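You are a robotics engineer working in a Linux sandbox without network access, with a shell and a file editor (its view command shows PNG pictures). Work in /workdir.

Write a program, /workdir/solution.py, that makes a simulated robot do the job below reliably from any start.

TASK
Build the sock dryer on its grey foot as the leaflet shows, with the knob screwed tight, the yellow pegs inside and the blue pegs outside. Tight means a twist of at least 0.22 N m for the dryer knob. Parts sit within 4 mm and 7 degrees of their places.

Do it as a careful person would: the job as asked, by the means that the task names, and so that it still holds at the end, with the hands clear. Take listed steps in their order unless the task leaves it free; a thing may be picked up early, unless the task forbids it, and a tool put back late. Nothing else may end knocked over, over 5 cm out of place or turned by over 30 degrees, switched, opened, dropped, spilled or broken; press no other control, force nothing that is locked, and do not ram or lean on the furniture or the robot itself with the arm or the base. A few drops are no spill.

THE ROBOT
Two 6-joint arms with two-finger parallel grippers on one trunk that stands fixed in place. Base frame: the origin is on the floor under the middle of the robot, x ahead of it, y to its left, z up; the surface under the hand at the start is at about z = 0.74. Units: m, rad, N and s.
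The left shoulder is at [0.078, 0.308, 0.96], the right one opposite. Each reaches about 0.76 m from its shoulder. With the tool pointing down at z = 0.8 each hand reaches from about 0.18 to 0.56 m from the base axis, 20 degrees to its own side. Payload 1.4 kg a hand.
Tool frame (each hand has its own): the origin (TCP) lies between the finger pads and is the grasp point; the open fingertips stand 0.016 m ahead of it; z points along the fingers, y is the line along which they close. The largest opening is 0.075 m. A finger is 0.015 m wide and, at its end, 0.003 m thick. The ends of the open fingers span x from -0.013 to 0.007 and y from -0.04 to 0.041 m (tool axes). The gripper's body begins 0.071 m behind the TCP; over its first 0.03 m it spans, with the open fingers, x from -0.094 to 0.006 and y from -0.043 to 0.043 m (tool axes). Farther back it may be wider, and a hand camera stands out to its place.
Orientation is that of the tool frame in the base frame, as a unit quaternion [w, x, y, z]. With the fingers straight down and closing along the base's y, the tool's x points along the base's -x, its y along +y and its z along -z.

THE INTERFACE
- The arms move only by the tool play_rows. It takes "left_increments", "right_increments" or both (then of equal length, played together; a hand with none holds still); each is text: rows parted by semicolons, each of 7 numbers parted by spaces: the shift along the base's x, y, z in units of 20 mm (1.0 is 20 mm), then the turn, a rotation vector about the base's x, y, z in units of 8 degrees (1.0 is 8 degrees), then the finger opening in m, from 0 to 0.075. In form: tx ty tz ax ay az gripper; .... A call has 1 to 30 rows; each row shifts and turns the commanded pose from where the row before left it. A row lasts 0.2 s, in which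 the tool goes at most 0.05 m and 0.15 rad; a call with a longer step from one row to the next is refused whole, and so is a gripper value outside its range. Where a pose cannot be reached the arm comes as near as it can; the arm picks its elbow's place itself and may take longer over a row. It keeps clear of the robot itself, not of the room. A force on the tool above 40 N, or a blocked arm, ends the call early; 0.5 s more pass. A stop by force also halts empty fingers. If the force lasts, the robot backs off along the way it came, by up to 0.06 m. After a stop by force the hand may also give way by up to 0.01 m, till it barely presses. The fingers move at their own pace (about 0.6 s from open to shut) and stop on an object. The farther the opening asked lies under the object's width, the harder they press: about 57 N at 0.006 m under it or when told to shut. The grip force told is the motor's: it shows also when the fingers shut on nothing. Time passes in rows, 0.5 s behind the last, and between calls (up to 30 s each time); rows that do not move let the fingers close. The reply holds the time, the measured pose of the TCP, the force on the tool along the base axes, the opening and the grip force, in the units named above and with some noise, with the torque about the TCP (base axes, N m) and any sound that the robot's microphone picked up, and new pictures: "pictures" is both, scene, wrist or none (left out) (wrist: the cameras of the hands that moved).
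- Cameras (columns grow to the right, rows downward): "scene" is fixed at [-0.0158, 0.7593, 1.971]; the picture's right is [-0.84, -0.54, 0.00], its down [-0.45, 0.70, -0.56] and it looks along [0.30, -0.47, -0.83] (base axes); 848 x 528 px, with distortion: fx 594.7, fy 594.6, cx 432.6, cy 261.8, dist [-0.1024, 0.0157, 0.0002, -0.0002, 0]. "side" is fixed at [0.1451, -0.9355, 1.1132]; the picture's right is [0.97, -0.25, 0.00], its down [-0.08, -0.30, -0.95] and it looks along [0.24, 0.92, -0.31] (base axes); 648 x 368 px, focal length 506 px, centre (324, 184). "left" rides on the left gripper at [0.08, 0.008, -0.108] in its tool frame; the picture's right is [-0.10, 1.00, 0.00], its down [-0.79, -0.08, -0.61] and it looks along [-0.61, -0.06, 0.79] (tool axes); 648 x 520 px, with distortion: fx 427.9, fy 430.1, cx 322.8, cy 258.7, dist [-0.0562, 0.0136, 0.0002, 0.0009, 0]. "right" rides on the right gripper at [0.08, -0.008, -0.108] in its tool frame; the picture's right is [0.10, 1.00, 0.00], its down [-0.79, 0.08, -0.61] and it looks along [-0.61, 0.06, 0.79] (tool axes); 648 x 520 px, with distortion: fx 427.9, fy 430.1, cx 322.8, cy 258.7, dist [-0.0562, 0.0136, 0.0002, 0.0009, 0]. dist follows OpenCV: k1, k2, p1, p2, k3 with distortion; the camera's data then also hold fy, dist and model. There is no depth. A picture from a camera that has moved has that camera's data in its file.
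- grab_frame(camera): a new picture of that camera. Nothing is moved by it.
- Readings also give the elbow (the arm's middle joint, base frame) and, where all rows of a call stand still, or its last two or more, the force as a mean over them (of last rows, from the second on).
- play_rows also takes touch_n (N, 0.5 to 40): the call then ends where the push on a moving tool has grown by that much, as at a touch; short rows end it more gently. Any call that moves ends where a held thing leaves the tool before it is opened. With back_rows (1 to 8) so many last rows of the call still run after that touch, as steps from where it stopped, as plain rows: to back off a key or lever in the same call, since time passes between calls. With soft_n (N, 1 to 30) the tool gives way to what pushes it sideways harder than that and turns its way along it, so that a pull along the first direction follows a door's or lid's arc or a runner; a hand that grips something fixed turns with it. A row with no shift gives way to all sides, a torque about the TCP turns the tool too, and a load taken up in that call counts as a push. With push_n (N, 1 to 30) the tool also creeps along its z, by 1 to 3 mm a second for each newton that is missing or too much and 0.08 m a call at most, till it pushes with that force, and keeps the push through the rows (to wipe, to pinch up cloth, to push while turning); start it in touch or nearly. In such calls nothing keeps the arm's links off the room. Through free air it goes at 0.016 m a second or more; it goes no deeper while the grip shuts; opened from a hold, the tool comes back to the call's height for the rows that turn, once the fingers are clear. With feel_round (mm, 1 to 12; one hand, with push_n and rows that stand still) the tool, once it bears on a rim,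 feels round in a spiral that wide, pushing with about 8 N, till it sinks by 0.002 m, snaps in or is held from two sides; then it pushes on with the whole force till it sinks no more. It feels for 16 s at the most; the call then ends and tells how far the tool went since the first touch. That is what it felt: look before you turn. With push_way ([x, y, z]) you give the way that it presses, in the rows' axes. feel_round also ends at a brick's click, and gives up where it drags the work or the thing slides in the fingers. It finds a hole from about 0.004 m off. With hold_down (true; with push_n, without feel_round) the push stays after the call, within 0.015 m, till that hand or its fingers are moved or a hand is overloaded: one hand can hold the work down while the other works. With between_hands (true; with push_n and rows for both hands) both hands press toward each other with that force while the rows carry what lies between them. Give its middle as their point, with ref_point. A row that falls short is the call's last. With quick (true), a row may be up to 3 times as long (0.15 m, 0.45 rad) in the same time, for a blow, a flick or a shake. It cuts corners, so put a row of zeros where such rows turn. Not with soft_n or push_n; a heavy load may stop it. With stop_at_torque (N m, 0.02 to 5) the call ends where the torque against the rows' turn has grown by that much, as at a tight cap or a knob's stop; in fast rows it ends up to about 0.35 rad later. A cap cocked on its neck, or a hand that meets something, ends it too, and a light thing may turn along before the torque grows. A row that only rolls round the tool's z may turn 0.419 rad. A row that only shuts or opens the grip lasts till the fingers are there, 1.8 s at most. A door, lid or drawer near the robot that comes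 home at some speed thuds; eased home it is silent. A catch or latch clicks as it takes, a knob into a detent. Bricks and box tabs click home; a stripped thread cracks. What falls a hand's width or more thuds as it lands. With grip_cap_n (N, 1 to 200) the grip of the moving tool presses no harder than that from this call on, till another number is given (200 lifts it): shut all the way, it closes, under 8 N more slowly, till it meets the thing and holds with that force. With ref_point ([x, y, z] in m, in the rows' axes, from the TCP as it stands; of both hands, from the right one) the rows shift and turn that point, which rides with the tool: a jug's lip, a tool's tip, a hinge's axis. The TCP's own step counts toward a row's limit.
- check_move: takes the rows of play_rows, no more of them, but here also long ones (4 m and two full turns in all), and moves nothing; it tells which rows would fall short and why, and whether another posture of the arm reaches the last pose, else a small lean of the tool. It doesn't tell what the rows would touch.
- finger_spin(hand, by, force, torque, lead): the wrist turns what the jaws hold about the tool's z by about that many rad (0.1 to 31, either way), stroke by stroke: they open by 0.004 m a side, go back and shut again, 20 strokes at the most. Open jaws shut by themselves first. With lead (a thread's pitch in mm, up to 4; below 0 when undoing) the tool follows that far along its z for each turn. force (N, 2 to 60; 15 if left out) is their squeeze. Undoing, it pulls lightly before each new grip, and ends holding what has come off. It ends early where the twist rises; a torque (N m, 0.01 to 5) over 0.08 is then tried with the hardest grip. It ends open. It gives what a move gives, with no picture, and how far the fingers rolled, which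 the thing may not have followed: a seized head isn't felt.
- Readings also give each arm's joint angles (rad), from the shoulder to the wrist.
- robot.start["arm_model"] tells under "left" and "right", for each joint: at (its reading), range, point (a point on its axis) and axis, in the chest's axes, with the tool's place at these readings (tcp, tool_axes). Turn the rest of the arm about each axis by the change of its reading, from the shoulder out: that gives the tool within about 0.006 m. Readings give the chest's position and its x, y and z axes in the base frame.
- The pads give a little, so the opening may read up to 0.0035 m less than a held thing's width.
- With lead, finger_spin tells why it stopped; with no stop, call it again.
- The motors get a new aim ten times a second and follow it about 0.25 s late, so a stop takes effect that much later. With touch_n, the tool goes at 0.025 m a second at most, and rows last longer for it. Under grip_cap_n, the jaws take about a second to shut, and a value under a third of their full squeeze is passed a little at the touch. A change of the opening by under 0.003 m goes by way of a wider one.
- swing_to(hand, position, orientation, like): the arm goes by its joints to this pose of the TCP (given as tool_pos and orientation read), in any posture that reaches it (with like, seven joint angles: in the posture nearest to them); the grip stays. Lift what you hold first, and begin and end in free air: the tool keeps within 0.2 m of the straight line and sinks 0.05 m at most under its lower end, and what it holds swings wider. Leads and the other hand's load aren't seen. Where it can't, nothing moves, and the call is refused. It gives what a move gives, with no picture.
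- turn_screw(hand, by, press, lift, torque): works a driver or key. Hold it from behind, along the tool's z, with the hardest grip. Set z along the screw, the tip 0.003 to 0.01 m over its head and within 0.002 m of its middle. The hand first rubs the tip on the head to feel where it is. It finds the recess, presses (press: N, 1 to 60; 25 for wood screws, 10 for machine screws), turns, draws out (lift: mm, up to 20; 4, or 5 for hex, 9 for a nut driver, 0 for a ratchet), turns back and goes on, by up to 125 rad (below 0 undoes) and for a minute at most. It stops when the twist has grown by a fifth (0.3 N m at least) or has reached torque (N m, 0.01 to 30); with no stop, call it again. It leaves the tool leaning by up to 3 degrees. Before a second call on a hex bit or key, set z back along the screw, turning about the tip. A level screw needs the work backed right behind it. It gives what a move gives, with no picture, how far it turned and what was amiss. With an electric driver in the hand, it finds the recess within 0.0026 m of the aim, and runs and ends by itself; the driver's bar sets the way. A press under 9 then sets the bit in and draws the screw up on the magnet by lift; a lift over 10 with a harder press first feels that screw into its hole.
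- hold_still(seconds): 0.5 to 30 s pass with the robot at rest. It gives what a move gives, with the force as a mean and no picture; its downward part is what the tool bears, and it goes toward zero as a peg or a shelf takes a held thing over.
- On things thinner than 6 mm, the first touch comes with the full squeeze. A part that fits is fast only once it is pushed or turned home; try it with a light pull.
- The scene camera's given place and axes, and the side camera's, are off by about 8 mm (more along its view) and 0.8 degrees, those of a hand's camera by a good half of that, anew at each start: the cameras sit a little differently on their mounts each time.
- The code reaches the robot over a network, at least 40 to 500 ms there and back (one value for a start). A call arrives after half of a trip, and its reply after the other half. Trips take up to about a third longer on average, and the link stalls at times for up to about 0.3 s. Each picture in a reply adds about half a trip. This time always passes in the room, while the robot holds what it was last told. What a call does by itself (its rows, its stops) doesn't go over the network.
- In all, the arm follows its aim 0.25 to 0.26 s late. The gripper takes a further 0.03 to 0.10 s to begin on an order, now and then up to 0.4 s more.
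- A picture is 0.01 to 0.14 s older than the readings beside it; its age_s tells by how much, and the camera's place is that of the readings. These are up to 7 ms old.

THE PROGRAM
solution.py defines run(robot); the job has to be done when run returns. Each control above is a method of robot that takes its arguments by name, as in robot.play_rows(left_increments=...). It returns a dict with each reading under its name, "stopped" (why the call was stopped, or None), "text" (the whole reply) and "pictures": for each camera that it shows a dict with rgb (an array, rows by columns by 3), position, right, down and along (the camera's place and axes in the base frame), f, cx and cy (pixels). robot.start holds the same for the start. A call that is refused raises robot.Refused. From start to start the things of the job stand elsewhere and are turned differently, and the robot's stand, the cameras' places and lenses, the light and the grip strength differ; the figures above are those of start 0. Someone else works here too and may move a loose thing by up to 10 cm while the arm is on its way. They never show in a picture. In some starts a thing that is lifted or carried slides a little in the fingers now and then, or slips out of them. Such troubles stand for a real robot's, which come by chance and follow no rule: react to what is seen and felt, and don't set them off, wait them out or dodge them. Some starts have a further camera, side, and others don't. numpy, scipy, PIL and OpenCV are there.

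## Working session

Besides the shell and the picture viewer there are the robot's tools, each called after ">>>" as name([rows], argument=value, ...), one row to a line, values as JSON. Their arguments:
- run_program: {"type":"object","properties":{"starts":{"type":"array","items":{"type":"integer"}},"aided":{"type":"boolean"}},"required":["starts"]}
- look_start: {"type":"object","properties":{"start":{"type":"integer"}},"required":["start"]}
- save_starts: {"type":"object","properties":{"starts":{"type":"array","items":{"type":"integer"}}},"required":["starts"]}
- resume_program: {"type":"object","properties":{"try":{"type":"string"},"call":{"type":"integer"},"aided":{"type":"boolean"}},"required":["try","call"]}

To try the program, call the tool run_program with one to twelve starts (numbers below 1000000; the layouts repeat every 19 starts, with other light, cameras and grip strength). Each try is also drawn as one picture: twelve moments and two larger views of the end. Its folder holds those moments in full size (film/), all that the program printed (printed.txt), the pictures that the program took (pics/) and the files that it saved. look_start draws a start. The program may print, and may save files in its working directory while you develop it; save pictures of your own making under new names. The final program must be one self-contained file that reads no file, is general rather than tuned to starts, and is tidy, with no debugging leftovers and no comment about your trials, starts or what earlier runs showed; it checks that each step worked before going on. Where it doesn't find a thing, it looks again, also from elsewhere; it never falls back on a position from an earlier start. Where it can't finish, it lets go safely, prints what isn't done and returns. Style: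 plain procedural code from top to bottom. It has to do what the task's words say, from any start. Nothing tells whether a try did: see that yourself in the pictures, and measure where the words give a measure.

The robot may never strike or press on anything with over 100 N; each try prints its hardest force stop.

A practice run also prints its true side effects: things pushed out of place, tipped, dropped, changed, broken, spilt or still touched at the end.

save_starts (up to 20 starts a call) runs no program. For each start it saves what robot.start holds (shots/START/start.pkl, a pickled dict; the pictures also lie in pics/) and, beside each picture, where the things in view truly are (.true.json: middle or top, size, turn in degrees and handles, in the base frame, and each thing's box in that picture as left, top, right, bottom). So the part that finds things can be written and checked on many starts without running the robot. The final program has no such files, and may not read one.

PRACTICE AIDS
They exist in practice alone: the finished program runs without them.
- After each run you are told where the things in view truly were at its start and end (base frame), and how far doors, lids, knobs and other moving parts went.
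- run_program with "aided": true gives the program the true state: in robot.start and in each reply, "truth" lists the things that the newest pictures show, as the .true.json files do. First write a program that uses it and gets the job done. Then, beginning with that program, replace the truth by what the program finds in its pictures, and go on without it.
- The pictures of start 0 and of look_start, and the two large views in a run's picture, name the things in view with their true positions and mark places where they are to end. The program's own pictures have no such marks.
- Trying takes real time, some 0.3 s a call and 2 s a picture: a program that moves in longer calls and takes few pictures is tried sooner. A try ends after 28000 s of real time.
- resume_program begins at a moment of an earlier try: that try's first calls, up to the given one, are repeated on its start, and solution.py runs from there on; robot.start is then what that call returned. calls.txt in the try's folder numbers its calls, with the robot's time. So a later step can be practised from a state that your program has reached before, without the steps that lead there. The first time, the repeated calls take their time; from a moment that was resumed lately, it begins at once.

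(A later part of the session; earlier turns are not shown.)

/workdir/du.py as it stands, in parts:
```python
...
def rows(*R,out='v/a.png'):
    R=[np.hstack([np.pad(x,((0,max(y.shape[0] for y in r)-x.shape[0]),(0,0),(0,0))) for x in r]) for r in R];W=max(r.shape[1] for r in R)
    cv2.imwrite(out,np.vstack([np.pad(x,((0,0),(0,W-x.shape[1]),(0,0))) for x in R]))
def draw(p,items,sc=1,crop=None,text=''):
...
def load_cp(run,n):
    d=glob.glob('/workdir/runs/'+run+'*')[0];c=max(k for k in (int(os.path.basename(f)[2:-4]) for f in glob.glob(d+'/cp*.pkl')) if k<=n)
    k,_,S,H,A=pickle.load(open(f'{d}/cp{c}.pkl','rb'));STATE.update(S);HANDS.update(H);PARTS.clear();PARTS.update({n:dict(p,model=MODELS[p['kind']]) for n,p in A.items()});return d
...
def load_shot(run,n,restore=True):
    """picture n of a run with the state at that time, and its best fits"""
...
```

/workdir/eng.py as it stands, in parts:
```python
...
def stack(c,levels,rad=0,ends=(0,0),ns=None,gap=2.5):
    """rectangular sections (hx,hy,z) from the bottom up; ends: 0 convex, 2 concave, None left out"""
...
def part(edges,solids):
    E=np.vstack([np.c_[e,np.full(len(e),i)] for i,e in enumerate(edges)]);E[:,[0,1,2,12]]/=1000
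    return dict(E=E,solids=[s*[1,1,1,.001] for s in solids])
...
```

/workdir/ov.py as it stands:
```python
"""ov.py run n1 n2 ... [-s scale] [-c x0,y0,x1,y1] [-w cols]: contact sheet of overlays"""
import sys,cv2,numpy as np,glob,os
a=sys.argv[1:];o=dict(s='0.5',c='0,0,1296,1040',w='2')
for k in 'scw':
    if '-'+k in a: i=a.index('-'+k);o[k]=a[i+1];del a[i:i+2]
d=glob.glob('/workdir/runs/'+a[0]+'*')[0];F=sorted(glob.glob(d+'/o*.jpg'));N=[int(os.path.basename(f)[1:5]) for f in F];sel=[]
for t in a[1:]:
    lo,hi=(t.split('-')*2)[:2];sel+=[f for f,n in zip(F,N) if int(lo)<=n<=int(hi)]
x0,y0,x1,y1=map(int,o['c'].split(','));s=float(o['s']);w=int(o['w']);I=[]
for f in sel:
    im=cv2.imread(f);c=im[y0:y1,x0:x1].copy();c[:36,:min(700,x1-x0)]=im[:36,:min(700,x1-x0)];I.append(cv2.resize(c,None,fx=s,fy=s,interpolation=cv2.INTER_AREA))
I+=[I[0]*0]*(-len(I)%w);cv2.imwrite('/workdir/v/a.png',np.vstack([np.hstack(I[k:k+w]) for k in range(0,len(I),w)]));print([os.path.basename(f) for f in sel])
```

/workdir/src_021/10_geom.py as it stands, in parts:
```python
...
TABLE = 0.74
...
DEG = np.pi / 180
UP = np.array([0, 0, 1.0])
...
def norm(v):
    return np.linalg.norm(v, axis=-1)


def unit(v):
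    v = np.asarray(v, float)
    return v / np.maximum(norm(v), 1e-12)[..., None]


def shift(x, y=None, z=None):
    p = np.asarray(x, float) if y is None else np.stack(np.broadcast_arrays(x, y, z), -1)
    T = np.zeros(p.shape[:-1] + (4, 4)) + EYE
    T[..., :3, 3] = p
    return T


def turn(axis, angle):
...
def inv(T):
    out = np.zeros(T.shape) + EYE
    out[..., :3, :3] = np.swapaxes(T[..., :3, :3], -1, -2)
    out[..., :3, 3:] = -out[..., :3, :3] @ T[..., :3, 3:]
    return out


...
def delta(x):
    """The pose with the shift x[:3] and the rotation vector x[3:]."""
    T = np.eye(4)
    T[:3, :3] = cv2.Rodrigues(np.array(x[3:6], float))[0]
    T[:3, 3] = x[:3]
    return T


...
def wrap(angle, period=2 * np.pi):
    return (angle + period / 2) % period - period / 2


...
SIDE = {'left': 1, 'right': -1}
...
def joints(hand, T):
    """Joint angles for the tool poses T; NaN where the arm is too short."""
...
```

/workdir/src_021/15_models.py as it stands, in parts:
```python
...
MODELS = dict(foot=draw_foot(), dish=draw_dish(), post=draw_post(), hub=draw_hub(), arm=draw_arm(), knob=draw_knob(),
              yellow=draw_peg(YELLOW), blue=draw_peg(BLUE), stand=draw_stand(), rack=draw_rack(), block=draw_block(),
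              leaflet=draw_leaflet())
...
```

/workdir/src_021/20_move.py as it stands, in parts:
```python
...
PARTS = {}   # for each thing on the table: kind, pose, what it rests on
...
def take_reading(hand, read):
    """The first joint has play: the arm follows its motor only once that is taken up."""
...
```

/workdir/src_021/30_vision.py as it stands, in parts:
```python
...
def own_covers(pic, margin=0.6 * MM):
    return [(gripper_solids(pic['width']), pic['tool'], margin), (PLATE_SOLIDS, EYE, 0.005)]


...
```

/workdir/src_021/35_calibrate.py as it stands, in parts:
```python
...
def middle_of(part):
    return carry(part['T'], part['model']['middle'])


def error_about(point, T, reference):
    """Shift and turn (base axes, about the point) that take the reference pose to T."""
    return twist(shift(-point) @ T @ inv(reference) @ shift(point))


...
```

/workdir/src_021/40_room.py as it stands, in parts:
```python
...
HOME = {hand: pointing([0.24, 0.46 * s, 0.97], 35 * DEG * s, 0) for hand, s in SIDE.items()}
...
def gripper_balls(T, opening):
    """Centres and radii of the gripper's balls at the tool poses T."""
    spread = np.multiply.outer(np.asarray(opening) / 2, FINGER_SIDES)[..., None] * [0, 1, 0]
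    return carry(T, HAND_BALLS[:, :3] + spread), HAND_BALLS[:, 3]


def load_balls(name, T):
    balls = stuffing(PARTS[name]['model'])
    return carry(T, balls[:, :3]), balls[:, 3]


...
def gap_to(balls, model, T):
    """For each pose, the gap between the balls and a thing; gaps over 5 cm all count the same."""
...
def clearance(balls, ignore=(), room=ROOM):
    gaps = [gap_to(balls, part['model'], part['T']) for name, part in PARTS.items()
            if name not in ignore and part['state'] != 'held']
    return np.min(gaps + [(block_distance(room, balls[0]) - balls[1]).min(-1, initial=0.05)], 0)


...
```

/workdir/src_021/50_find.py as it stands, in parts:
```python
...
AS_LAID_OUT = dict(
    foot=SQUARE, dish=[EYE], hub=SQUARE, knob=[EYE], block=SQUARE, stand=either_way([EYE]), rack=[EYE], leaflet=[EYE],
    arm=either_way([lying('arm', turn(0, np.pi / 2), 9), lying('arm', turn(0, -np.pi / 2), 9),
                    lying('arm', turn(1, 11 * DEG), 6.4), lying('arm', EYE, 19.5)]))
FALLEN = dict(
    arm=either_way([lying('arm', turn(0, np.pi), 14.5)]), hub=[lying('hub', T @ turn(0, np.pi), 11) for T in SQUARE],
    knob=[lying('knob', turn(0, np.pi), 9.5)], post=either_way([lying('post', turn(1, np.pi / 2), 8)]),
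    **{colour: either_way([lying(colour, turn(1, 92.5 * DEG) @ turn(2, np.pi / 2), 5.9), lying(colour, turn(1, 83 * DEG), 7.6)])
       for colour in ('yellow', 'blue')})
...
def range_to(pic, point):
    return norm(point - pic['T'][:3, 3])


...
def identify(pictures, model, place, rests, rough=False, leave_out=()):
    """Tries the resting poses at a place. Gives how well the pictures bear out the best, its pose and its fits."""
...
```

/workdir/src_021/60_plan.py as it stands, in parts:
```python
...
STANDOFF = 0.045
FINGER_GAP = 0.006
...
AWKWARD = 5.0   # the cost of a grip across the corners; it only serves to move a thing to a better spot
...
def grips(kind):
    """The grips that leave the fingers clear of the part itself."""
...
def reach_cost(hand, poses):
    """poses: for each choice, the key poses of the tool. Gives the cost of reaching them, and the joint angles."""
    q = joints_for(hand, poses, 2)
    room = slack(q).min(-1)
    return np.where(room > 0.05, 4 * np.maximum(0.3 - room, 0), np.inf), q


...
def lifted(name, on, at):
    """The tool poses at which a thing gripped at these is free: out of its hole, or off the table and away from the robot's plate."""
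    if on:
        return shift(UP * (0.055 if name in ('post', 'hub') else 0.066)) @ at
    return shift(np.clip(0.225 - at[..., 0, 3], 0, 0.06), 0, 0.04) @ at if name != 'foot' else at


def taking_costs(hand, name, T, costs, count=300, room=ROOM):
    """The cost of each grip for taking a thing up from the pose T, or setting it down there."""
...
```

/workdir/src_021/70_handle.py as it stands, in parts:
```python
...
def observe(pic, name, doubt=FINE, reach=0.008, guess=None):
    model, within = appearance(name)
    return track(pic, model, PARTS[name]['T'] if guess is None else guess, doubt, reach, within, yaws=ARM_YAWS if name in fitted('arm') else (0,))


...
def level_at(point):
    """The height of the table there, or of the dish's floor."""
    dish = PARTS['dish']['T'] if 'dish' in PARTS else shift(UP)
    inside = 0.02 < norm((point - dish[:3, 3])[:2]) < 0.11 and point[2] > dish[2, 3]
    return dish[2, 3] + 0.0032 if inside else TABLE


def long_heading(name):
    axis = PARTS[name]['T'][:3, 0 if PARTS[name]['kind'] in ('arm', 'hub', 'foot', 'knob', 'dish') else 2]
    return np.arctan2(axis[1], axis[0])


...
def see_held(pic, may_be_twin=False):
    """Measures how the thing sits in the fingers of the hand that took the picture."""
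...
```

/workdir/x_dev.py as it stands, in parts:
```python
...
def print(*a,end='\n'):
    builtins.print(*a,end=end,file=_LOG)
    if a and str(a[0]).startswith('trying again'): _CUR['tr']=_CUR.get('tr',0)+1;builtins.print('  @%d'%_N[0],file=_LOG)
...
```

```bash
cd /workdir && cat > t61.py <<'E'
from du import *
import sys
for a in sys.argv[1:]:
    s,n,name=a.split(':');pic,fits=load_shot('021_start'+s,int(n));part=PARTS[name]
    f=observe(pic,name);mid=middle_of(part)
    pr=lambda t,f:print(a,t,'sc %.2f m %.2f n %d ev %.0f lead %.0f'%(f['score'],f['match'],f['count'],f['evidence'],f['lead']),(error_about(mid,f['T'],part['T'])*[1e3,1e3,1e3,57,57,57]).round())
    pr('own',f)
    rests=AS_LAID_OUT['arm']+FALLEN['arm']
    for d in (0,-.035,.035):
        t=time.time();sup,T,fs=identify([pic],part['model'],shift([*mid[:2],level_at(mid)])@turn(2,long_heading(name))@shift([d,0,0]),rests,leave_out=[name])
        if T is not None: pr('id %.3f %.1fs'%(d,time.time()-t),fs[0][1])
E
python t61.py 66:247:arm3 66:260:arm3 66:263:arm3 62:325:arm2 62:341:arm2 62:344:arm2 62:347:arm2; sed -n '/== step arm 2/,/== step arm 3/p' runs/021_start67/log.txt | grep -E '@' | tr '\n' ' '; sed -n '/== step arm 4/,/== step knob/p' runs/021_start68/log.txt | grep -E '@' | tr '\n' ' '; python ov.py 021_start62 325 341 344 -s 0.4 -w 3; cp v/a.png v/b.png; python ov.py 021_start67 175-200 -s 0.4 -w 4
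```

```text
66:247:arm3 own sc 0.87 m 0.91 n 74 ev 60 lead 67 [-2. -1.  3.  0. -0. -0.]
66:247:arm3 id 0.000 1.1s sc 0.88 m 0.92 n 74 ev 60 lead 68 [-2. -1.  3.  0. -0. -0.]
66:247:arm3 id -0.035 0.9s sc 0.81 m 0.81 n 43 ev 24 lead 33 [-24.  15.   0.   0.  -0.  -0.]
66:247:arm3 id 0.035 1.2s sc 0.68 m 0.68 n 61 ev 31 lead 33 [  4. -28.   0.  -0.  -0. 179.]
66:260:arm3 own sc 0.92 m 0.93 n 81 ev 75 lead 76 [-0. -1.  1.  0. -0. -0.]
66:260:arm3 id 0.000 1.2s sc 0.92 m 0.93 n 81 ev 75 lead 75 [-0. -1.  1.  0. -0. -0.]
66:260:arm3 id -0.035 1.2s sc 0.74 m 0.74 n 66 ev 44 lead 43 [-2. 18.  1. -0. -0. -0.]
66:260:arm3 id 0.035 0.9s sc 0.93 m 0.93 n 56 ev 46 lead 53 [-17. -28.   1.  -0.  -0. 179.]
66:263:arm3 own sc 0.80 m 0.80 n 67 ev 56 lead 51 [-1. -1. -1. -0.  0. -0.]
66:263:arm3 id 0.000 1.3s sc 0.92 m 0.92 n 76 ev 72 lead 70 [  -1.   -1.   -0. -178.  -17.    1.]
66:263:arm3 id -0.035 1.3s sc 0.69 m 0.69 n 62 ev 37 lead 35 [-2. 19. -0. -0.  0. -0.]
66:263:arm3 id 0.035 1.0s sc 0.89 m 0.89 n 59 ev 48 lead 52 [-18. -19.   0.   1.   0. 179.]
62:325:arm2 own sc 0.48 m 0.58 n 54 ev -4 lead 15 [ 0. -3. -3. -0.  0.  1.]
62:325:arm2 id 0.000 1.3s sc 0.48 m 0.57 n 38 ev -1 lead 9 [ -5.  -2. -12.  11.  -2.  -6.]
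62:325:arm2 id -0.035 1.3s sc 0.47 m 0.55 n 55 ev 9 lead 10 [ 2.  6. -2.  0. -0.  1.]
62:341:arm2 own sc 0.13 m 0.16 n 15 ev -76 lead -65 [-4. -6. -2.  0. -0.  2.]
62:341:arm2 id 0.000 1.2s sc 0.51 m 0.74 n 46 ev 11 lead 30 [-15. -18. -15.   8.  -8.   1.]
62:341:arm2 id -0.035 0.8s sc 0.78 m 0.97 n 91 ev 74 lead 88 [  6.   4. -10.   8.  -8.   1.]
62:341:arm2 id 0.035 0.9s sc 0.45 m 0.52 n 38 ev -3 lead 3 [-24. -26.   1. 123. 130.   0.]
62:344:arm2 own sc 0.65 m 0.71 n 52 ev 22 lead 32 [ 1. -1. -5. -0. -0.  0.]
62:344:arm2 id 0.000 1.1s sc 0.75 m 0.76 n 49 ev 31 lead 34 [-6. -7. -6. -0.  0.  0.]
62:344:arm2 id -0.035 1.0s sc 0.93 m 0.98 n 95 ev 90 lead 94 [23. 22.  0.  0. -0.  0.]
62:344:arm2 id 0.035 0.9s sc 0.50 m 0.51 n 42 ev -4 lead 1 [-11. -13.  -0.  -0.  -0. 179.]
62:347:arm2 own sc 0.47 m 0.48 n 36 ev 1 lead -3 [ 3.  4. -3. -0.  0.  0.]
62:347:arm2 id 0.000 0.9s sc 0.41 m 0.48 n 52 ev -18 lead -5 [  4.   5.  10. 126. 126.  17.]
62:347:arm2 id -0.035 0.9s sc 0.95 m 0.99 n 96 ev 92 lead 95 [32. 34.  1. -0.  0.  0.]
62:347:arm2 id 0.035 0.7s sc 0.41 m 0.42 n 30 ev -7 lead -11 [ -20.  -18.   10.  119. -119.    0.]
  @182   @186   @191   @274   @294 ['o0325.jpg', 'o0341.jpg', 'o0344.jpg']
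['o0175.jpg', 'o0180.jpg', 'o0182.jpg', 'o0184.jpg', 'o0186.jpg', 'o0189.jpg', 'o0191.jpg', 'o0194.jpg', 'o0196.jpg']
```

View /workdir/v/b.png

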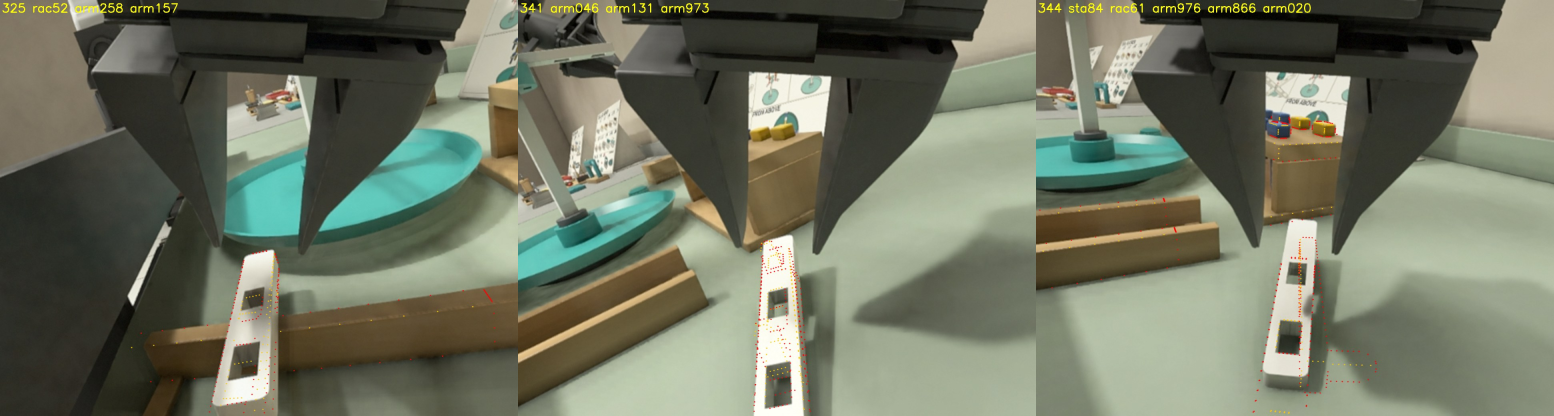

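View /workdir/v/a.png

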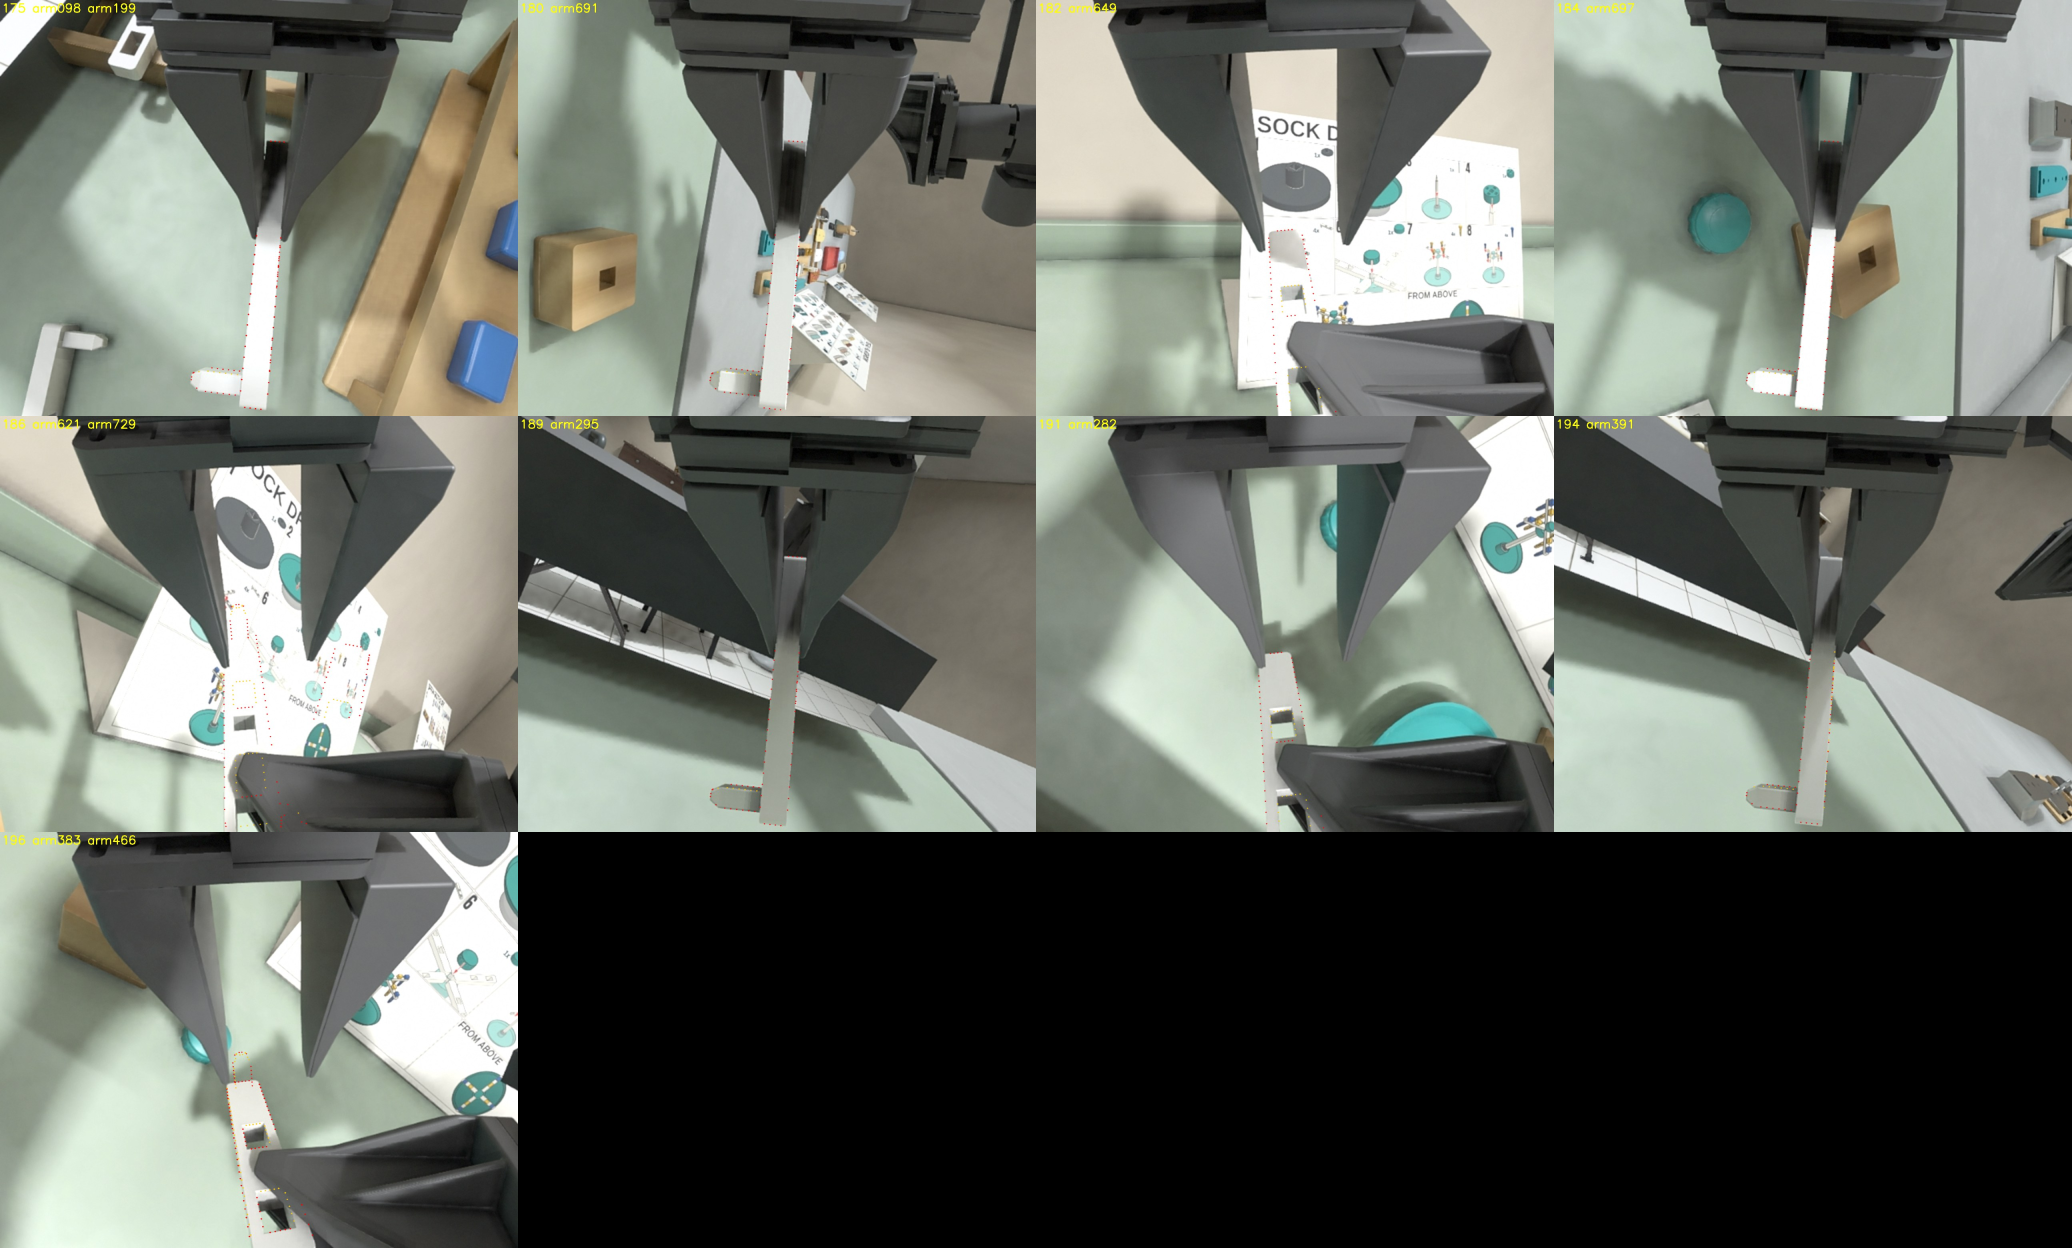

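```bash
cd /workdir && cat > t62.py <<'E'
from du import *
pic,fits=load_shot('021_start62',325);name='arm2';part=PARTS[name];mid=middle_of(part)
print(mid,part['T'][:3,:3].round(2), PARTS['rack']['T'][:3,3])
pr=lambda t,f:print(t,'sc %.2f m %.2f n %d ev %.0f lead %.0f'%(f['score'],f['match'],f['count'],f['evidence'],f['lead']),(error_about(mid,f['T'],part['T'])*[1e3,1e3,1e3,57,57,57]).round())
B=[]
for d in (-.03,-.015,0,.015,.03):
  for pitch in (-11,0,11):
    g=shift(mid)@shift(part['T'][:3,0]*d)@delta(np.r_[0,0,0,part['T'][:3,1]*pitch*DEG])@shift(-mid)@part['T']
    f=observe(pic,name,[.008]*3+[.2]*3,guess=g);B.append((f['evidence'],d,pitch,f))
B.sort(key=lambda b:-b[0])
for b in B[:5]: pr('%.3f %d'%b[1:3],b[3])
rows([draw(pic,[(part['model'],T,own_covers(pic))],2,(200,260)) for T in (part['T'],B[0][3]['T'])])
E
python t62.py; grep -A12 -m1 "start 62" runs/021_start62/*.txt 2>/dev/null | head -5; ls runs/021_start62 | grep -v -E '^(o|f|cp)[0-9]'; python - <<'E'
import json,glob
for f in ('scene','side'):
    try:
        for t in json.load(open('/workdir/shots/5/pics/000_%s.true.json'%f))['things']:
            if 'arm' in t['name']: print(t['centre'],t['yaw'],t['tilt'])
        break
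    except Exception as e: print(e)
E
```

```text
[ 0.21 -0.13  0.76] [[-0.17  0.99  0.  ]
 [-0.99 -0.17  0.  ]
 [ 0.   -0.    1.  ]] [ 0.21 -0.16  0.74]
-0.015 0 sc 0.77 m 0.78 n 73 ev 55 lead 52 [-3.  9. -7. -0. 16.  2.]
0.030 0 sc 0.66 m 0.82 n 50 ev 26 lead 39 [ -2. -40.   3.  -4.   1.   3.]
0.030 11 sc 0.63 m 0.80 n 49 ev 23 lead 37 [ -2. -40.   3.  -3.   1.   3.]
0.000 0 sc 0.57 m 0.71 n 67 ev 14 lead 40 [ 1. -8.  1. -2.  0.  2.]
0.015 0 sc 0.65 m 0.66 n 47 ev 5 lead 23 [ -6. -16.  -5.  -3.  17.   3.]
calls.txt
film
film.png
log.txt
pics
printed.txt
solution.py
texts.txt
[0.204, 0.209, 0.749] 15.0 90
[0.23, -0.041, 0.749] 16.0 90
[0.26, -0.171, 0.759] -104.0 0
[0.307, -0.183, 0.759] -104.0 0
```

View /workdir/v/a.png

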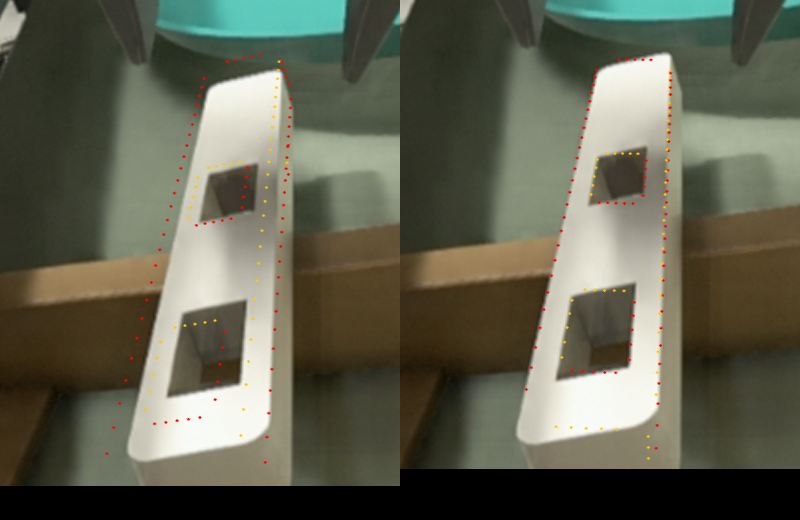

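```bash
cd /workdir && cat > t62.py <<'E'
from du import *
for s,n,name in (('62',325,'arm2'),('62',347,'arm2'),('66',263,'arm3')):
  pic,fits=load_shot('021_start'+s,n);part=PARTS[name];mid=middle_of(part)
  pr=lambda t,f:print(t,'sc %.2f m %.2f n %d ev %.0f lead %.0f'%(f['score'],f['match'],f['count'],f['evidence'],f['lead']),(error_about(mid,f['T'],part['T'])*[1e3,1e3,1e3,57,57,57]).round())
  B=[];t=time.time()
  for d in np.arange(-.048,.05,.008):
    g=part['T']@shift([d,0,0])
    f=observe(pic,name,guess=g);B.append((f['evidence'],d,0,f))
  B.sort(key=lambda b:-b[0]);print(time.time()-t)
  for b in B[:3]: pr('%.3f %d'%b[1:3],b[3])
  if n==325: rows([draw(pic,[(part['model'],T,own_covers(pic))],2,(200,260)) for T in (B[0][3]['T'],B[1][3]['T'])])
E
python t62.py
```

```text
0.4331076145172119
0.040 0 sc 0.53 m 0.70 n 43 ev 12 lead 25 [ -3. -37.   1.  -0.  -0.   1.]
0.032 0 sc 0.51 m 0.67 n 41 ev 9 lead 20 [ -3. -36.   0.   0.   0.   1.]
-0.016 0 sc 0.45 m 0.53 n 52 ev 6 lead 5 [ 2.  7. -3.  0. -0.  1.]
0.3457772731781006
-0.040 0 sc 0.95 m 0.99 n 96 ev 92 lead 95 [32. 33.  1. -0.  0.  0.]
-0.048 0 sc 0.95 m 0.99 n 95 ev 92 lead 95 [32. 33.  1. -0.  0.  0.]
-0.032 0 sc 0.69 m 0.72 n 69 ev 19 lead 42 [27. 29.  1. -0. -0.  0.]
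0.37650132179260254
0.008 0 sc 0.81 m 0.81 n 69 ev 58 lead 54 [-0. -1.  0. -0.  0. -0.]
0.000 0 sc 0.80 m 0.80 n 67 ev 56 lead 51 [-1. -1. -1. -0.  0. -0.]
-0.008 0 sc 0.77 m 0.77 n 65 ev 52 lead 47 [-1. -0. -2. -0.  0. -0.]
```

View /workdir/v/a.png

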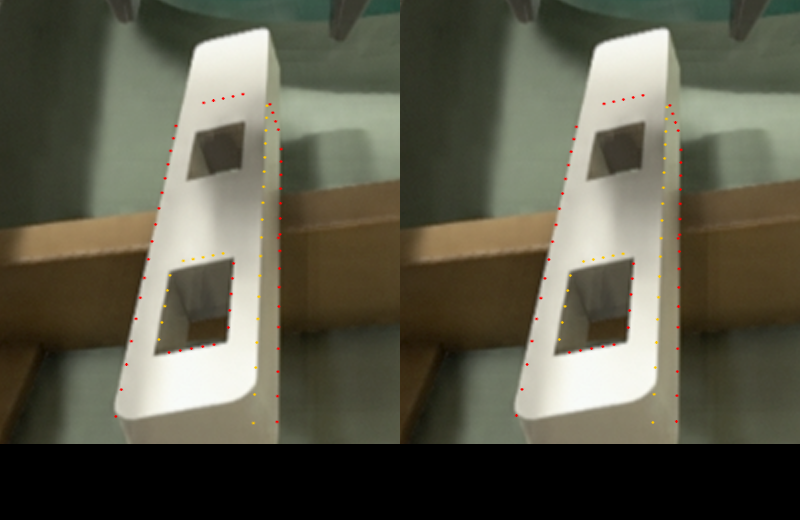

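```bash
cd /workdir && cat > t62.py <<'E'
from du import *
for s,n,name in (('62',325,'arm2'),):
  pic,fits=load_shot('021_start'+s,n);part=PARTS[name];mid=middle_of(part)
  pr=lambda t,f:print(t,'sc %.2f m %.2f n %d ev %.0f lead %.0f'%(f['score'],f['match'],f['count'],f['evidence'],f['lead']),(error_about(mid,f['T'],part['T'])*[1e3,1e3,1e3,57,57,57]).round())
  B=[];t=time.time();sight=unit(mid-pic['T'][:3,3]);print(sight,range_to(pic,mid),pic['q'])
  for d in np.arange(-.024,.025,.008):
    for p in (-6,0,6):
      g=shift(sight*d+mid)@delta(np.r_[0,0,0,part['T'][:3,1]*p*DEG])@shift(-mid)@part['T']
      f=observe(pic,name,[.006]*3+[.05,.05,.12],guess=g);B.append((f['evidence'],d,p,f))
  B.sort(key=lambda b:-b[0]);print(time.time()-t)
  for b in B[:4]: pr('%.3f %d'%b[1:3],b[3])
  rows([draw(pic,[(part['model'],B[0][3]['T'],own_covers(pic))],2,(200,260)),draw(pic,[(p['model'],p['T'],own_covers(pic)) for p in PARTS.values()],1)])
E
python t62.py; sed -n '/== step the foot/,/== step arm 4/p' runs/021_start62/log.txt | grep -E '^(take|aside|trying|== step)' | cut -c1-50 | tr '\n' ';'
```

```text
[-0.13  0.78 -0.61] 0.16497618353393062 [ 0.51  0.14  2.46  0.43  0.96 -0.82]
0.6615495681762695
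0.008 0 sc 0.80 m 0.98 n 99 ev 80 lead 97 [ 2. -1. -0. -5.  1.  3.]
0.008 -6 sc 0.80 m 0.98 n 99 ev 80 lead 97 [ 2. -1. -0. -5.  1.  3.]
-0.008 0 sc 0.58 m 0.71 n 67 ev 15 lead 40 [ 1. -8.  1. -2.  0.  2.]
0.000 0 sc 0.53 m 0.62 n 57 ev 4 lead 23 [ 1. -6. -1. -1.  1.  1.]
== step the foot call 15 pics 12 cpu 32;aside arm1 right 0.6;== step dish 1 call 55 pics 17 cpu 36;take dish left 0.3;== step post 1 call 89 pics 22 cpu 38;take post left 0.4;== step hub 1 call 158 pics 37 cpu 46;take hub left 0.5;== step arm 1 call 184 pics 43 cpu 48;take arm0 right 0.5;== step arm 2 call 215 pics 50 cpu 51;take arm2 left 0.6;trying again: the arm2 is not where it was;take arm1 right 1.1;trying again: could not grip the arm1;== step arm 3 call 281 pics 65 cpu 82;take arm3 left 1.3;== step arm 4 call 321 pics 74 cpu 87;
```

View /workdir/v/a.png

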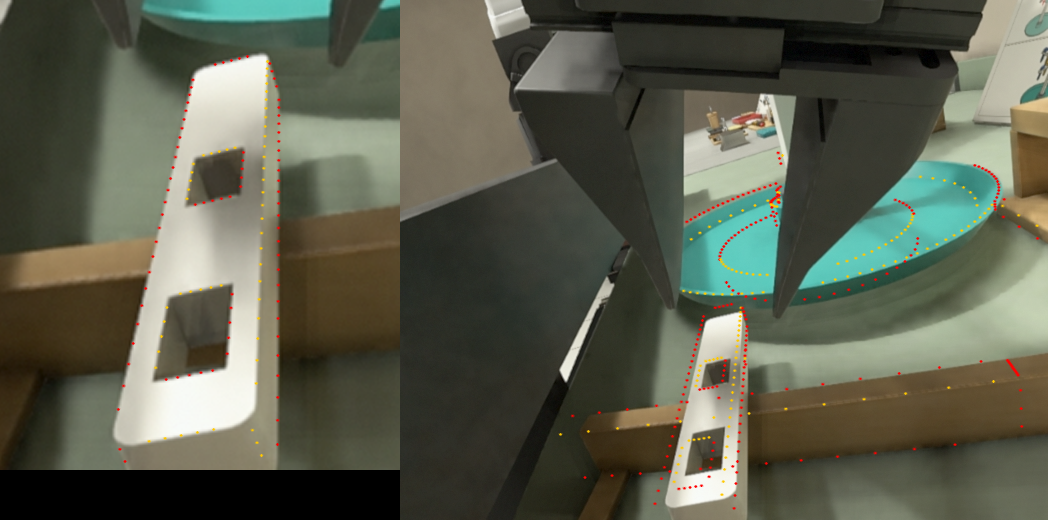

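```bash
cd /workdir && cat > t63.py <<'E'
from du import *
import sys,core
core.print=lambda *a,**k:None
R=[]
for d in sorted(glob.glob('runs/'+sys.argv[1]+'*')):
    run=os.path.basename(d);F=sorted(int(f[-8:-4]) for f in glob.glob(d+'/f0*.pkl'));S={n:pickle.load(open(f'{d}/f{n:04d}.pkl','rb')) for n in F}
    for n,m in zip(F,F[1:]):
        h=S[n]['pic']['hand'];H=S[n]['snap'][0][h]
        if H['holds'] and H['place'] and S[m]['snap'][1].get(H['holds'],{}).get('state')=='fitted' and S[n]['snap'][1][H['holds']]['kind'] in sys.argv[2].split(','):
            pic,_=load_shot(run,n);name=H['holds'];on,seat=H['place']
            try: held=see_held(pic)
            except Trouble: continue
            best=None
            for dy in (0,-.008,.008):
                f=observe(pic,on,[.005,.005,.003,.02,.02,.06],.009,shift((PARTS[on]['T']@seat)[:3,1]*dy)@PARTS[on]['T'])
                if best is None or f['evidence']>best['evidence']: best=f
            off=(inv(best.get('unbiased',best['T'])@seat)@PARTS[name]['T'])[:3,3]*1e3
            off2=(inv(best['T']@seat)@PARTS[name]['T'])[:3,3]*1e3
            R.append((norm(off2[:2]),run[-2:],n,name,'%d %d n%d'%(held['match']*100,best['match']*100,best['count']),off.round(1),off2.round(1)))
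R.sort(key=lambda r:-r[0])
for r in R[:14]: print(*r[1:])
print(len(R),np.percentile([r[0] for r in R],[50,75,90]))
E
python t63.py 021 yellow,blue
```

```text
59 566 yellow7 82 13 n5 [-1.7 18.2 -8.1] [-5.3 18.2 -7. ]
69 615 yellow7 93 38 n11 [ 0.1 15.7 -7. ] [ 0.4 15.9 -6.8]
58 571 yellow1 91 28 n8 [  3.7 -15.4  -6.9] [  2.2 -15.4  -6.8]
67 545 yellow0 77 51 n15 [ -2.6 -13.8  -7.4] [  2.4 -14.1  -6.2]
64 598 yellow1 86 59 n24 [ 0.3 13.3  2.1] [ 0.7 13.3  1.4]
58 731 blue4 74 85 n71 [ 1.6 12.9 -0.6] [ 1.6 12.4 -0.5]
68 559 yellow7 85 58 n21 [ 4.1 11.7  0.8] [ 2.2 11.7  1. ]
61 612 yellow1 0 55 n8 [ -7.2 -11.3  -3.1] [ -1.6 -11.6  -1.6]
66 597 yellow1 84 51 n10 [-0.9 -8.8 -2. ] [ 0.5 -9.1 -1.1]
61 721 blue3 85 70 n51 [ 2.4 -7.2 -2.9] [ 2.5 -7.6 -3. ]
63 554 yellow6 81 33 n9 [-5.8  6.2 -3.2] [-4.1  6.5 -3.6]
67 626 blue5 98 28 n11 [ 3.1 -6.8 -4.6] [ 2.3 -6.8 -4.8]
64 569 yellow6 82 24 n7 [ 3.6  5.3 -2.7] [ 2.   5.1 -2. ]
64 710 blue4 70 86 n25 [ 1.3 -0.   2.4] [5.3 0.  1. ]
88 [1.66 3.1  8.31]
```

```bash
cd /workdir && cat > t64.py <<'E'
from du import *
import sys
d=load_cp('021_start58',700);R=np.random.default_rng(3);kind=sys.argv[1];N=int(sys.argv[2])
for h in SIDE: take_reading(h,joints(h,HOME[h]))
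if kind=='blue': name='blue4'
else:
    for n in [n for n,p in PARTS.items() if p['kind'] in('yellow','blue') and p['state']=='fitted']: del PARTS[n]
    name='knob' if kind=='knob' else 'arm3'
    if kind=='arm': del PARTS['knob']
P=PARTS[name];P.update(on=None,state='loose',failed=0);dish=PARTS['dish']['T'];tb=grips(kind);print(len(tb['cost']),dish[:3,3])
rests=AS_LAID_OUT.get(kind,[])[:6]+FALLEN[kind];out=[]
for where in('dish','table'):
  res=[]
  while len(res)<N:
    r=np.sqrt(R.uniform(.03**2,.1**2)) if where=='dish' else R.uniform(.09,.2);a=R.uniform(0,2*np.pi);k=R.integers(len(rests))
    p=dish[:3,3]+[r*np.cos(a),r*np.sin(a),.0032]
    if where=='table': p[2]=TABLE
    T=shift(p)@turn(2,R.uniform(0,6.28))@rests[k]
    if p[0]<.17 or clearance(load_balls(name,T),[name])<-.0025: continue
    P['T']=T;c=[taking_costs(h,name,T,tb['cost'],1500) for h in SIDE];c=np.min(c,0)
    firm=np.isfinite(np.where(tb['cost']<AWKWARD,c,np.inf)).sum();res.append((firm>0,np.isfinite(c).any()))
    if not res[-1][1]: out.append('%s r%.0f a%.0f k%d t%.0f'%(where[0],r*1e3,a/DEG,k,abs(wrap(long_heading(name)-a,np.pi))/DEG))
  print(where,np.mean(res,0))
print(' | '.join(out[:40]))
E
python t64.py blue 60; python t64.py arm 40; python t64.py knob 40; sed -n '/^def \(make_model\|draw_peg\|draw_dish\|draw_arm\|peg\)/,/^$/p' src/15_models.py | head -70
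```

```text
1536 [0.29 0.03 0.76]
dish [0.02 0.02]
table [0.4 0.4]
d r41 a85 k0 t56 | d r49 a264 k0 t56 | d r75 a155 k0 t56 | d r87 a344 k3 t69 | d r85 a105 k1 t75 | d r79 a170 k1 t71 | d r83 a335 k1 t81 | d r54 a299 k2 t62 | d r94 a37 k1 t89 | d r67 a173 k1 t79 | d r60 a314 k0 t35 | d r78 a144 k0 t73 | d r78 a332 k1 t25 | d r49 a347 k0 t57 | d r37 a133 k3 t78 | d r52 a77 k2 t31 | d r60 a177 k3 t52 | d r86 a19 k0 t46 | d r65 a212 k0 t28 | d r75 a200 k2 t52 | d r74 a45 k3 t32 | d r76 a74 k0 t66 | d r66 a327 k2 t6 | d r64 a125 k1 t88 | d r77 a332 k1 t51 | d r88 a341 k0 t73 | d r73 a123 k1 t82 | d r62 a223 k1 t13 | d r43 a159 k3 t85 | d r41 a61 k1 t56 | d r68 a240 k0 t11 | d r59 a122 k1 t71 | d r84 a318 k3 t87 | d r76 a317 k3 t62 | d r79 a63 k3 t85 | d r76 a3 k3 t20 | d r68 a305 k2 t64 | d r68 a95 k0 t22 | d r61 a134 k1 t44 | d r70 a314 k1 t33
4342 [0.29 0.03 0.76]
dish [0.17 0.53]
table [0.53 0.57]
d r49 a264 k0 t56 | d r37 a133 k6 t78 | d r60 a177 k6 t52 | d r64 a125 k3 t88 | d r43 a159 k7 t85 | d r59 a122 k2 t71 | d r84 a318 k7 t87 | d r79 a63 k7 t85 | d r46 a42 k7 t80 | d r83 a208 k5 t43 | d r52 a216 k1 t42 | d r47 a286 k2 t59 | d r41 a286 k1 t85 | d r51 a312 k7 t72 | d r58 a300 k2 t67 | d r48 a177 k6 t52 | d r35 a68 k2 t36 | d r57 a335 k1 t43 | d r66 a287 k6 t66 | t r133 a140 k6 t4 | t r90 a284 k1 t77 | t r124 a269 k0 t78 | t r176 a230 k6 t59 | t r114 a38 k3 t83 | t r182 a254 k6 t37 | t r96 a317 k0 t70 | t r115 a180 k4 t31 | t r121 a103 k2 t47 | t r97 a9 k1 t70 | t r103 a150 k3 t85 | t r183 a119 k6 t49 | t r108 a172 k0 t73 | t r104 a179 k3 t72 | t r131 a241 k3 t58 | t r107 a157 k2 t83 | t r124 a32 k0 t87
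1728 [0.29 0.03 0.76]
dish [0.45 0.45]
table [0.55 0.55]
d r41 a85 k0 t56 | d r42 a156 k1 t16 | d r75 a155 k0 t56 | d r87 a344 k1 t69 | d r85 a105 k0 t75 | d r79 a170 k0 t71 | d r83 a335 k0 t81 | d r81 a107 k0 t27 | d r84 a295 k1 t22 | d r67 a173 k0 t79 | d r78 a144 k0 t73 | d r80 a349 k1 t65 | d r60 a177 k1 t52 | d r86 a19 k0 t46 | d r65 a212 k0 t28 | d r75 a200 k1 t52 | d r89 a142 k0 t45 | d r88 a341 k0 t73 | d r91 a295 k1 t24 | d r62 a223 k0 t13 | d r43 a159 k1 t85 | d r68 a240 k0 t11 | t r124 a134 k0 t44 | t r90 a123 k1 t26 | t r133 a128 k1 t50 | t r99 a312 k1 t34 | t r105 a42 k1 t80 | t r108 a175 k0 t62 | t r105 a225 k0 t27 | t r140 a230 k0 t77 | t r111 a53 k0 t49 | t r112 a216 k0 t42 | t r145 a219 k1 t29 | t r92 a239 k0 t10 | t r105 a286 k0 t59 | t r147 a138 k1 t20 | t r115 a67 k1 t64 | t r95 a144 k0 t22 | t r165 a226 k0 t9 | t r134 a221 k1 t31
def make_model(colour, edges, blocks):
    """A block (x, y, hx, hy, z0, z1) is a box; with hy = 0 a drum of radius hx; with hy < 0 a ring with the bore -hy."""
    rows = np.vstack(edges)
    rows[:, [0, 1, 2, 12]] *= MM
    points = np.vstack([block_corners(b) * MM for b in blocks] or [rows[:, :3]])
    middle = (points.min(0) + points.max(0)) / 2
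    return dict(edges=np.c_[rows, np.full(len(rows), colour)], solids=[hull(block_corners(b)) for b in blocks if b[3] >= 0],
                blocks=np.array(blocks, float) * MM, colour=colour, middle=middle, size=norm(points - middle).max())

def draw_dish():
    model = make_model(TEAL, [circle(118.5, 14, (1, -0.6), (0, 1), 130), circle(106.5, 3.2, (-1, 0.6), (0, 1), 50, kind=CONCAVE),
                              circle(23.15, 26, (1, 0), (0, 1), 50), circle(17.8, 26, (-1, 0), (0, 1), 40),
                              circle(23.15, 3.2, (1, 0), (0, 1), 30, kind=CONCAVE), flanks(23.15, 3.2, 26, 6)],
                       [(0, 0, 23.1, 0, 3, 26), (0, 0, 118, 0, 0, 3), (0, 0, 118.5, -108, 0, 14)])
    return dict(model, solids=ring_solids(18.7, 23.1, 0, 26, 10) + ring_solids(23, 118, 0, 3, 6))

def draw_arm():
    """The origin is where the tenon leaves the bar; x runs outward along the bar."""
    edges = [column([(1.7, 2.4, -20), (3.6, 4.45, -15.7), (3.6, 4.45, 0)], (2, 6), bottom=2)]
    for z, up in ((0, -1), (10, 1)):
        edges += [line([-4, s * 9, z], [99, s * 9, z], UP * up, [0, s, 0], 26) for s in (1, -1)]
        edges += [line([x, -6, z], [x, 6, z], UP * up, [s, 0, 0], 5) for x, s in ((-7, -1), (102, 1))]
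        edges += [hole((x * 1000, 0), 8.37, 4.91, z, up) for x in SLOTS]
    edges += [line([x, k * 6, 0], [x, k * 6, 10], [s, 0, 0], [0, k, 0], 4, 3) for x, s in ((-4, -1), (99, 1)) for k in (1, -1)]
    return make_model(PLAIN, edges, [(47.5, 0, 53.7, 9, 0, 10), (0, 0, 3.6, 4.45, -19, 0)])

def draw_peg_head(colour):
    return make_model(colour, [column([(11.25, 6.9, 0), (11.25, 6.9, 12)], (4,), 6, 6, 2.5)], [(0, 0, 10.4, 6.1, 0.8, 11.2)])

def draw_peg(colour):
    """The origin is in the middle of the head's underside; x runs along the head."""
    edges = [draw_peg_head(colour)['edges'][:, :14] / [MM, MM, MM, *[1] * 9, MM, 1],
             column([(2.9, 3.95, -52), (5.6, 3.95, -43.5), (7.7, 4, -11)], (5, 14), bottom=6),
             column([(7.7, 4.25, -11), (7.7, 4.25, 0)], (4,))]
    edges += [line([-4.8, s * 4.25, -11], [4.8, s * 4.25, -11], [0, s, 0], -UP, 6) for s in (1, -1)]
    return make_model(colour, edges, [(0, 0, 10.4, 6.1, 0.8, 11.2), (0, 0, 7.5, 3.9, -14, 1), (0, 0, 5.5, 3.9, -43, -14),
                                      (0, 0, 2.8, 3.9, -52, -43)])
```

```bash
cd /workdir && cat > t65.py <<'E'
from du import *
import sys
d=load_cp('021_start58',700);R=np.random.default_rng(3);kind='blue';name='blue4'
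for h in SIDE: take_reading(h,joints(h,HOME[h]))
P=PARTS[name];P.update(on=None,state='loose',failed=0);dish=PARTS['dish']['T'];tb=grips(kind)
rests=FALLEN[kind];top=[n for n,p in PARTS.items() if p['kind'] in('yellow','blue','arm','hub','knob') and n!=name]
for i in range(14):
    r=np.sqrt(R.uniform(.04**2,.09**2));a=R.uniform(-2,2);k=R.integers(len(rests))
    T=shift(dish[:3,3]+[r*np.cos(a),r*np.sin(a),.0032])@turn(2,R.uniform(0,6.28))@rests[k]
    if clearance(load_balls(name,T),[name])<-.0025: continue
    at=T@tb['pose'];keys=np.stack([at,at@shift(-UP*.02),at@shift(-UP*STANDOFF),lifted(name,None,at)],1);ok=at[:,2,2]<-.2
    g=gripper_balls(keys,(tb['width']+2*FINGER_GAP)[:,None])
    okd=ok&(gap_to(g,PARTS['dish']['model'],dish).min(1)>.0018);okp=okd&(gap_to(g,MODELS['post'],PARTS['post']['T']).min(1)>.0018)
    okt=okp&(clearance(g,[name]).min(1)>.0018);okt3=okp&(clearance(g,[name])[:,:3].min(1)>.0018)
    rc={h:reach_cost(h,keys) for h in SIDE};okr=np.isfinite(rc['left'][0])|np.isfinite(rc['right'][0])
    print('r%.0f a%.0f k%d t%.0f'%(r*1e3,a/DEG,k,abs(wrap(long_heading(name)-a,np.pi))/DEG),ok.sum(),'dish',okd.sum(),'post',okp.sum(),'all',okt.sum(),okt3.sum(),'reach',(okp&okr).sum(),(okt&okr).sum(),'tilts',np.unique((np.arccos(-at[okt3,2,2])/DEG/10).round()*10))
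E
python t65.py; sed -n 1,200p src/10_geom.py | grep -n -A14 -E "^(LOWEST|def slack|def joints)" | head -70
```

```text
r46 a-60 k0 t86 472 dish 8 post 3 all 0 0 reach 3 0 tilts []
r51 a54 k0 t28 472 dish 8 post 3 all 0 0 reach 3 0 tilts []
r70 a-16 k0 t42 472 dish 8 post 3 all 0 0 reach 3 0 tilts []
r80 a105 k3 t79 208 dish 14 post 6 all 0 0 reach 6 0 tilts []
r78 a-48 k1 t74 472 dish 7 post 3 all 0 0 reach 3 0 tilts []
r74 a-7 k1 t33 472 dish 8 post 8 all 0 0 reach 7 0 tilts []
r77 a99 k1 t73 472 dish 7 post 3 all 0 0 reach 3 0 tilts []
r75 a-46 k1 t72 472 dish 8 post 4 all 0 0 reach 4 0 tilts []
r55 a76 k2 t50 208 dish 13 post 2 all 0 0 reach 1 0 tilts []
r78 a73 k3 t47 208 dish 14 post 2 all 0 0 reach 2 0 tilts []
113:LOWEST = np.array([-2.583, -1.536, 0.035, -1.536, 0.035, -2.059])
114-HIGHEST = np.array([3.019, 2.059, 3.054, 1.536, 3.107, 2.059])
115-WRIST_TO_TCP = shift(0.0444, 0, 0.1661)
116-
117-
118-def shoulder(hand):
119-    return np.array([0.06, 0.3 * SIDE[hand], 0.96])
120-
121-
122-def links(hand, q):
123-    """Frames of the upper arm, forearm, wrist link and tool at the joint angles q."""
124-    s = SIDE[hand]
125-    upper = shift(shoulder(hand)) @ turn(2, -s * q[..., 0]) @ shift([0.02, 0, 0]) @ turn(1, q[..., 1])
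126-    fore = upper @ shift([0, 0, 0.264]) @ turn(1, q[..., 2])
127-    wrist = fore @ shift([-0.06, 0, 0.245]) @ turn(1, q[..., 3])
--
132:def joints(hand, T):
133-    """Joint angles for the tool poses T; NaN where the arm is too short."""
134-    s = SIDE[hand]
135-    w = carry(T, -WRIST_TO_TCP[:3, 3]) - shoulder(hand)
136-    swing = np.arctan2(w[..., 1], w[..., 0])
137-    L = turn(2, -swing) @ T
138-    pitch = np.arctan2(L[..., 0, 2], L[..., 2, 2]) % (2 * np.pi)
139-    tilt = -np.arcsin(np.clip(L[..., 1, 2], -1, 1))
140-    M = turn(0, -tilt) @ turn(1, -pitch) @ L
141-    u = np.hypot(w[..., 0], w[..., 1]) - 0.02 - 0.0741 * np.sin(pitch)
142-    v = w[..., 2] - 0.0741 * np.cos(pitch)
143-    a, b = 0.264, np.hypot(0.245, 0.06)
144-    cosine = (u * u + v * v - a * a - b * b) / (2 * a * b)
145-    bend = np.arccos(np.where(np.abs(cosine) < 1, cosine, np.nan))
146-    q2 = np.arctan2(u, v) - np.arctan2(b * np.sin(bend), a + b * cosine)
--
152:def slack(q):
153-    """How far the joints are from their limits and from a stretched or folded arm, in rad."""
154-    room = np.minimum(q - LOWEST, HIGHEST - q).min(-1)
155-    room = np.minimum(room, np.minimum(0.5 * (q[..., 2] - 0.55), 1.3 - np.abs(q[..., 4] - np.pi / 2)))
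156-    return np.nan_to_num(room, nan=-9)
```

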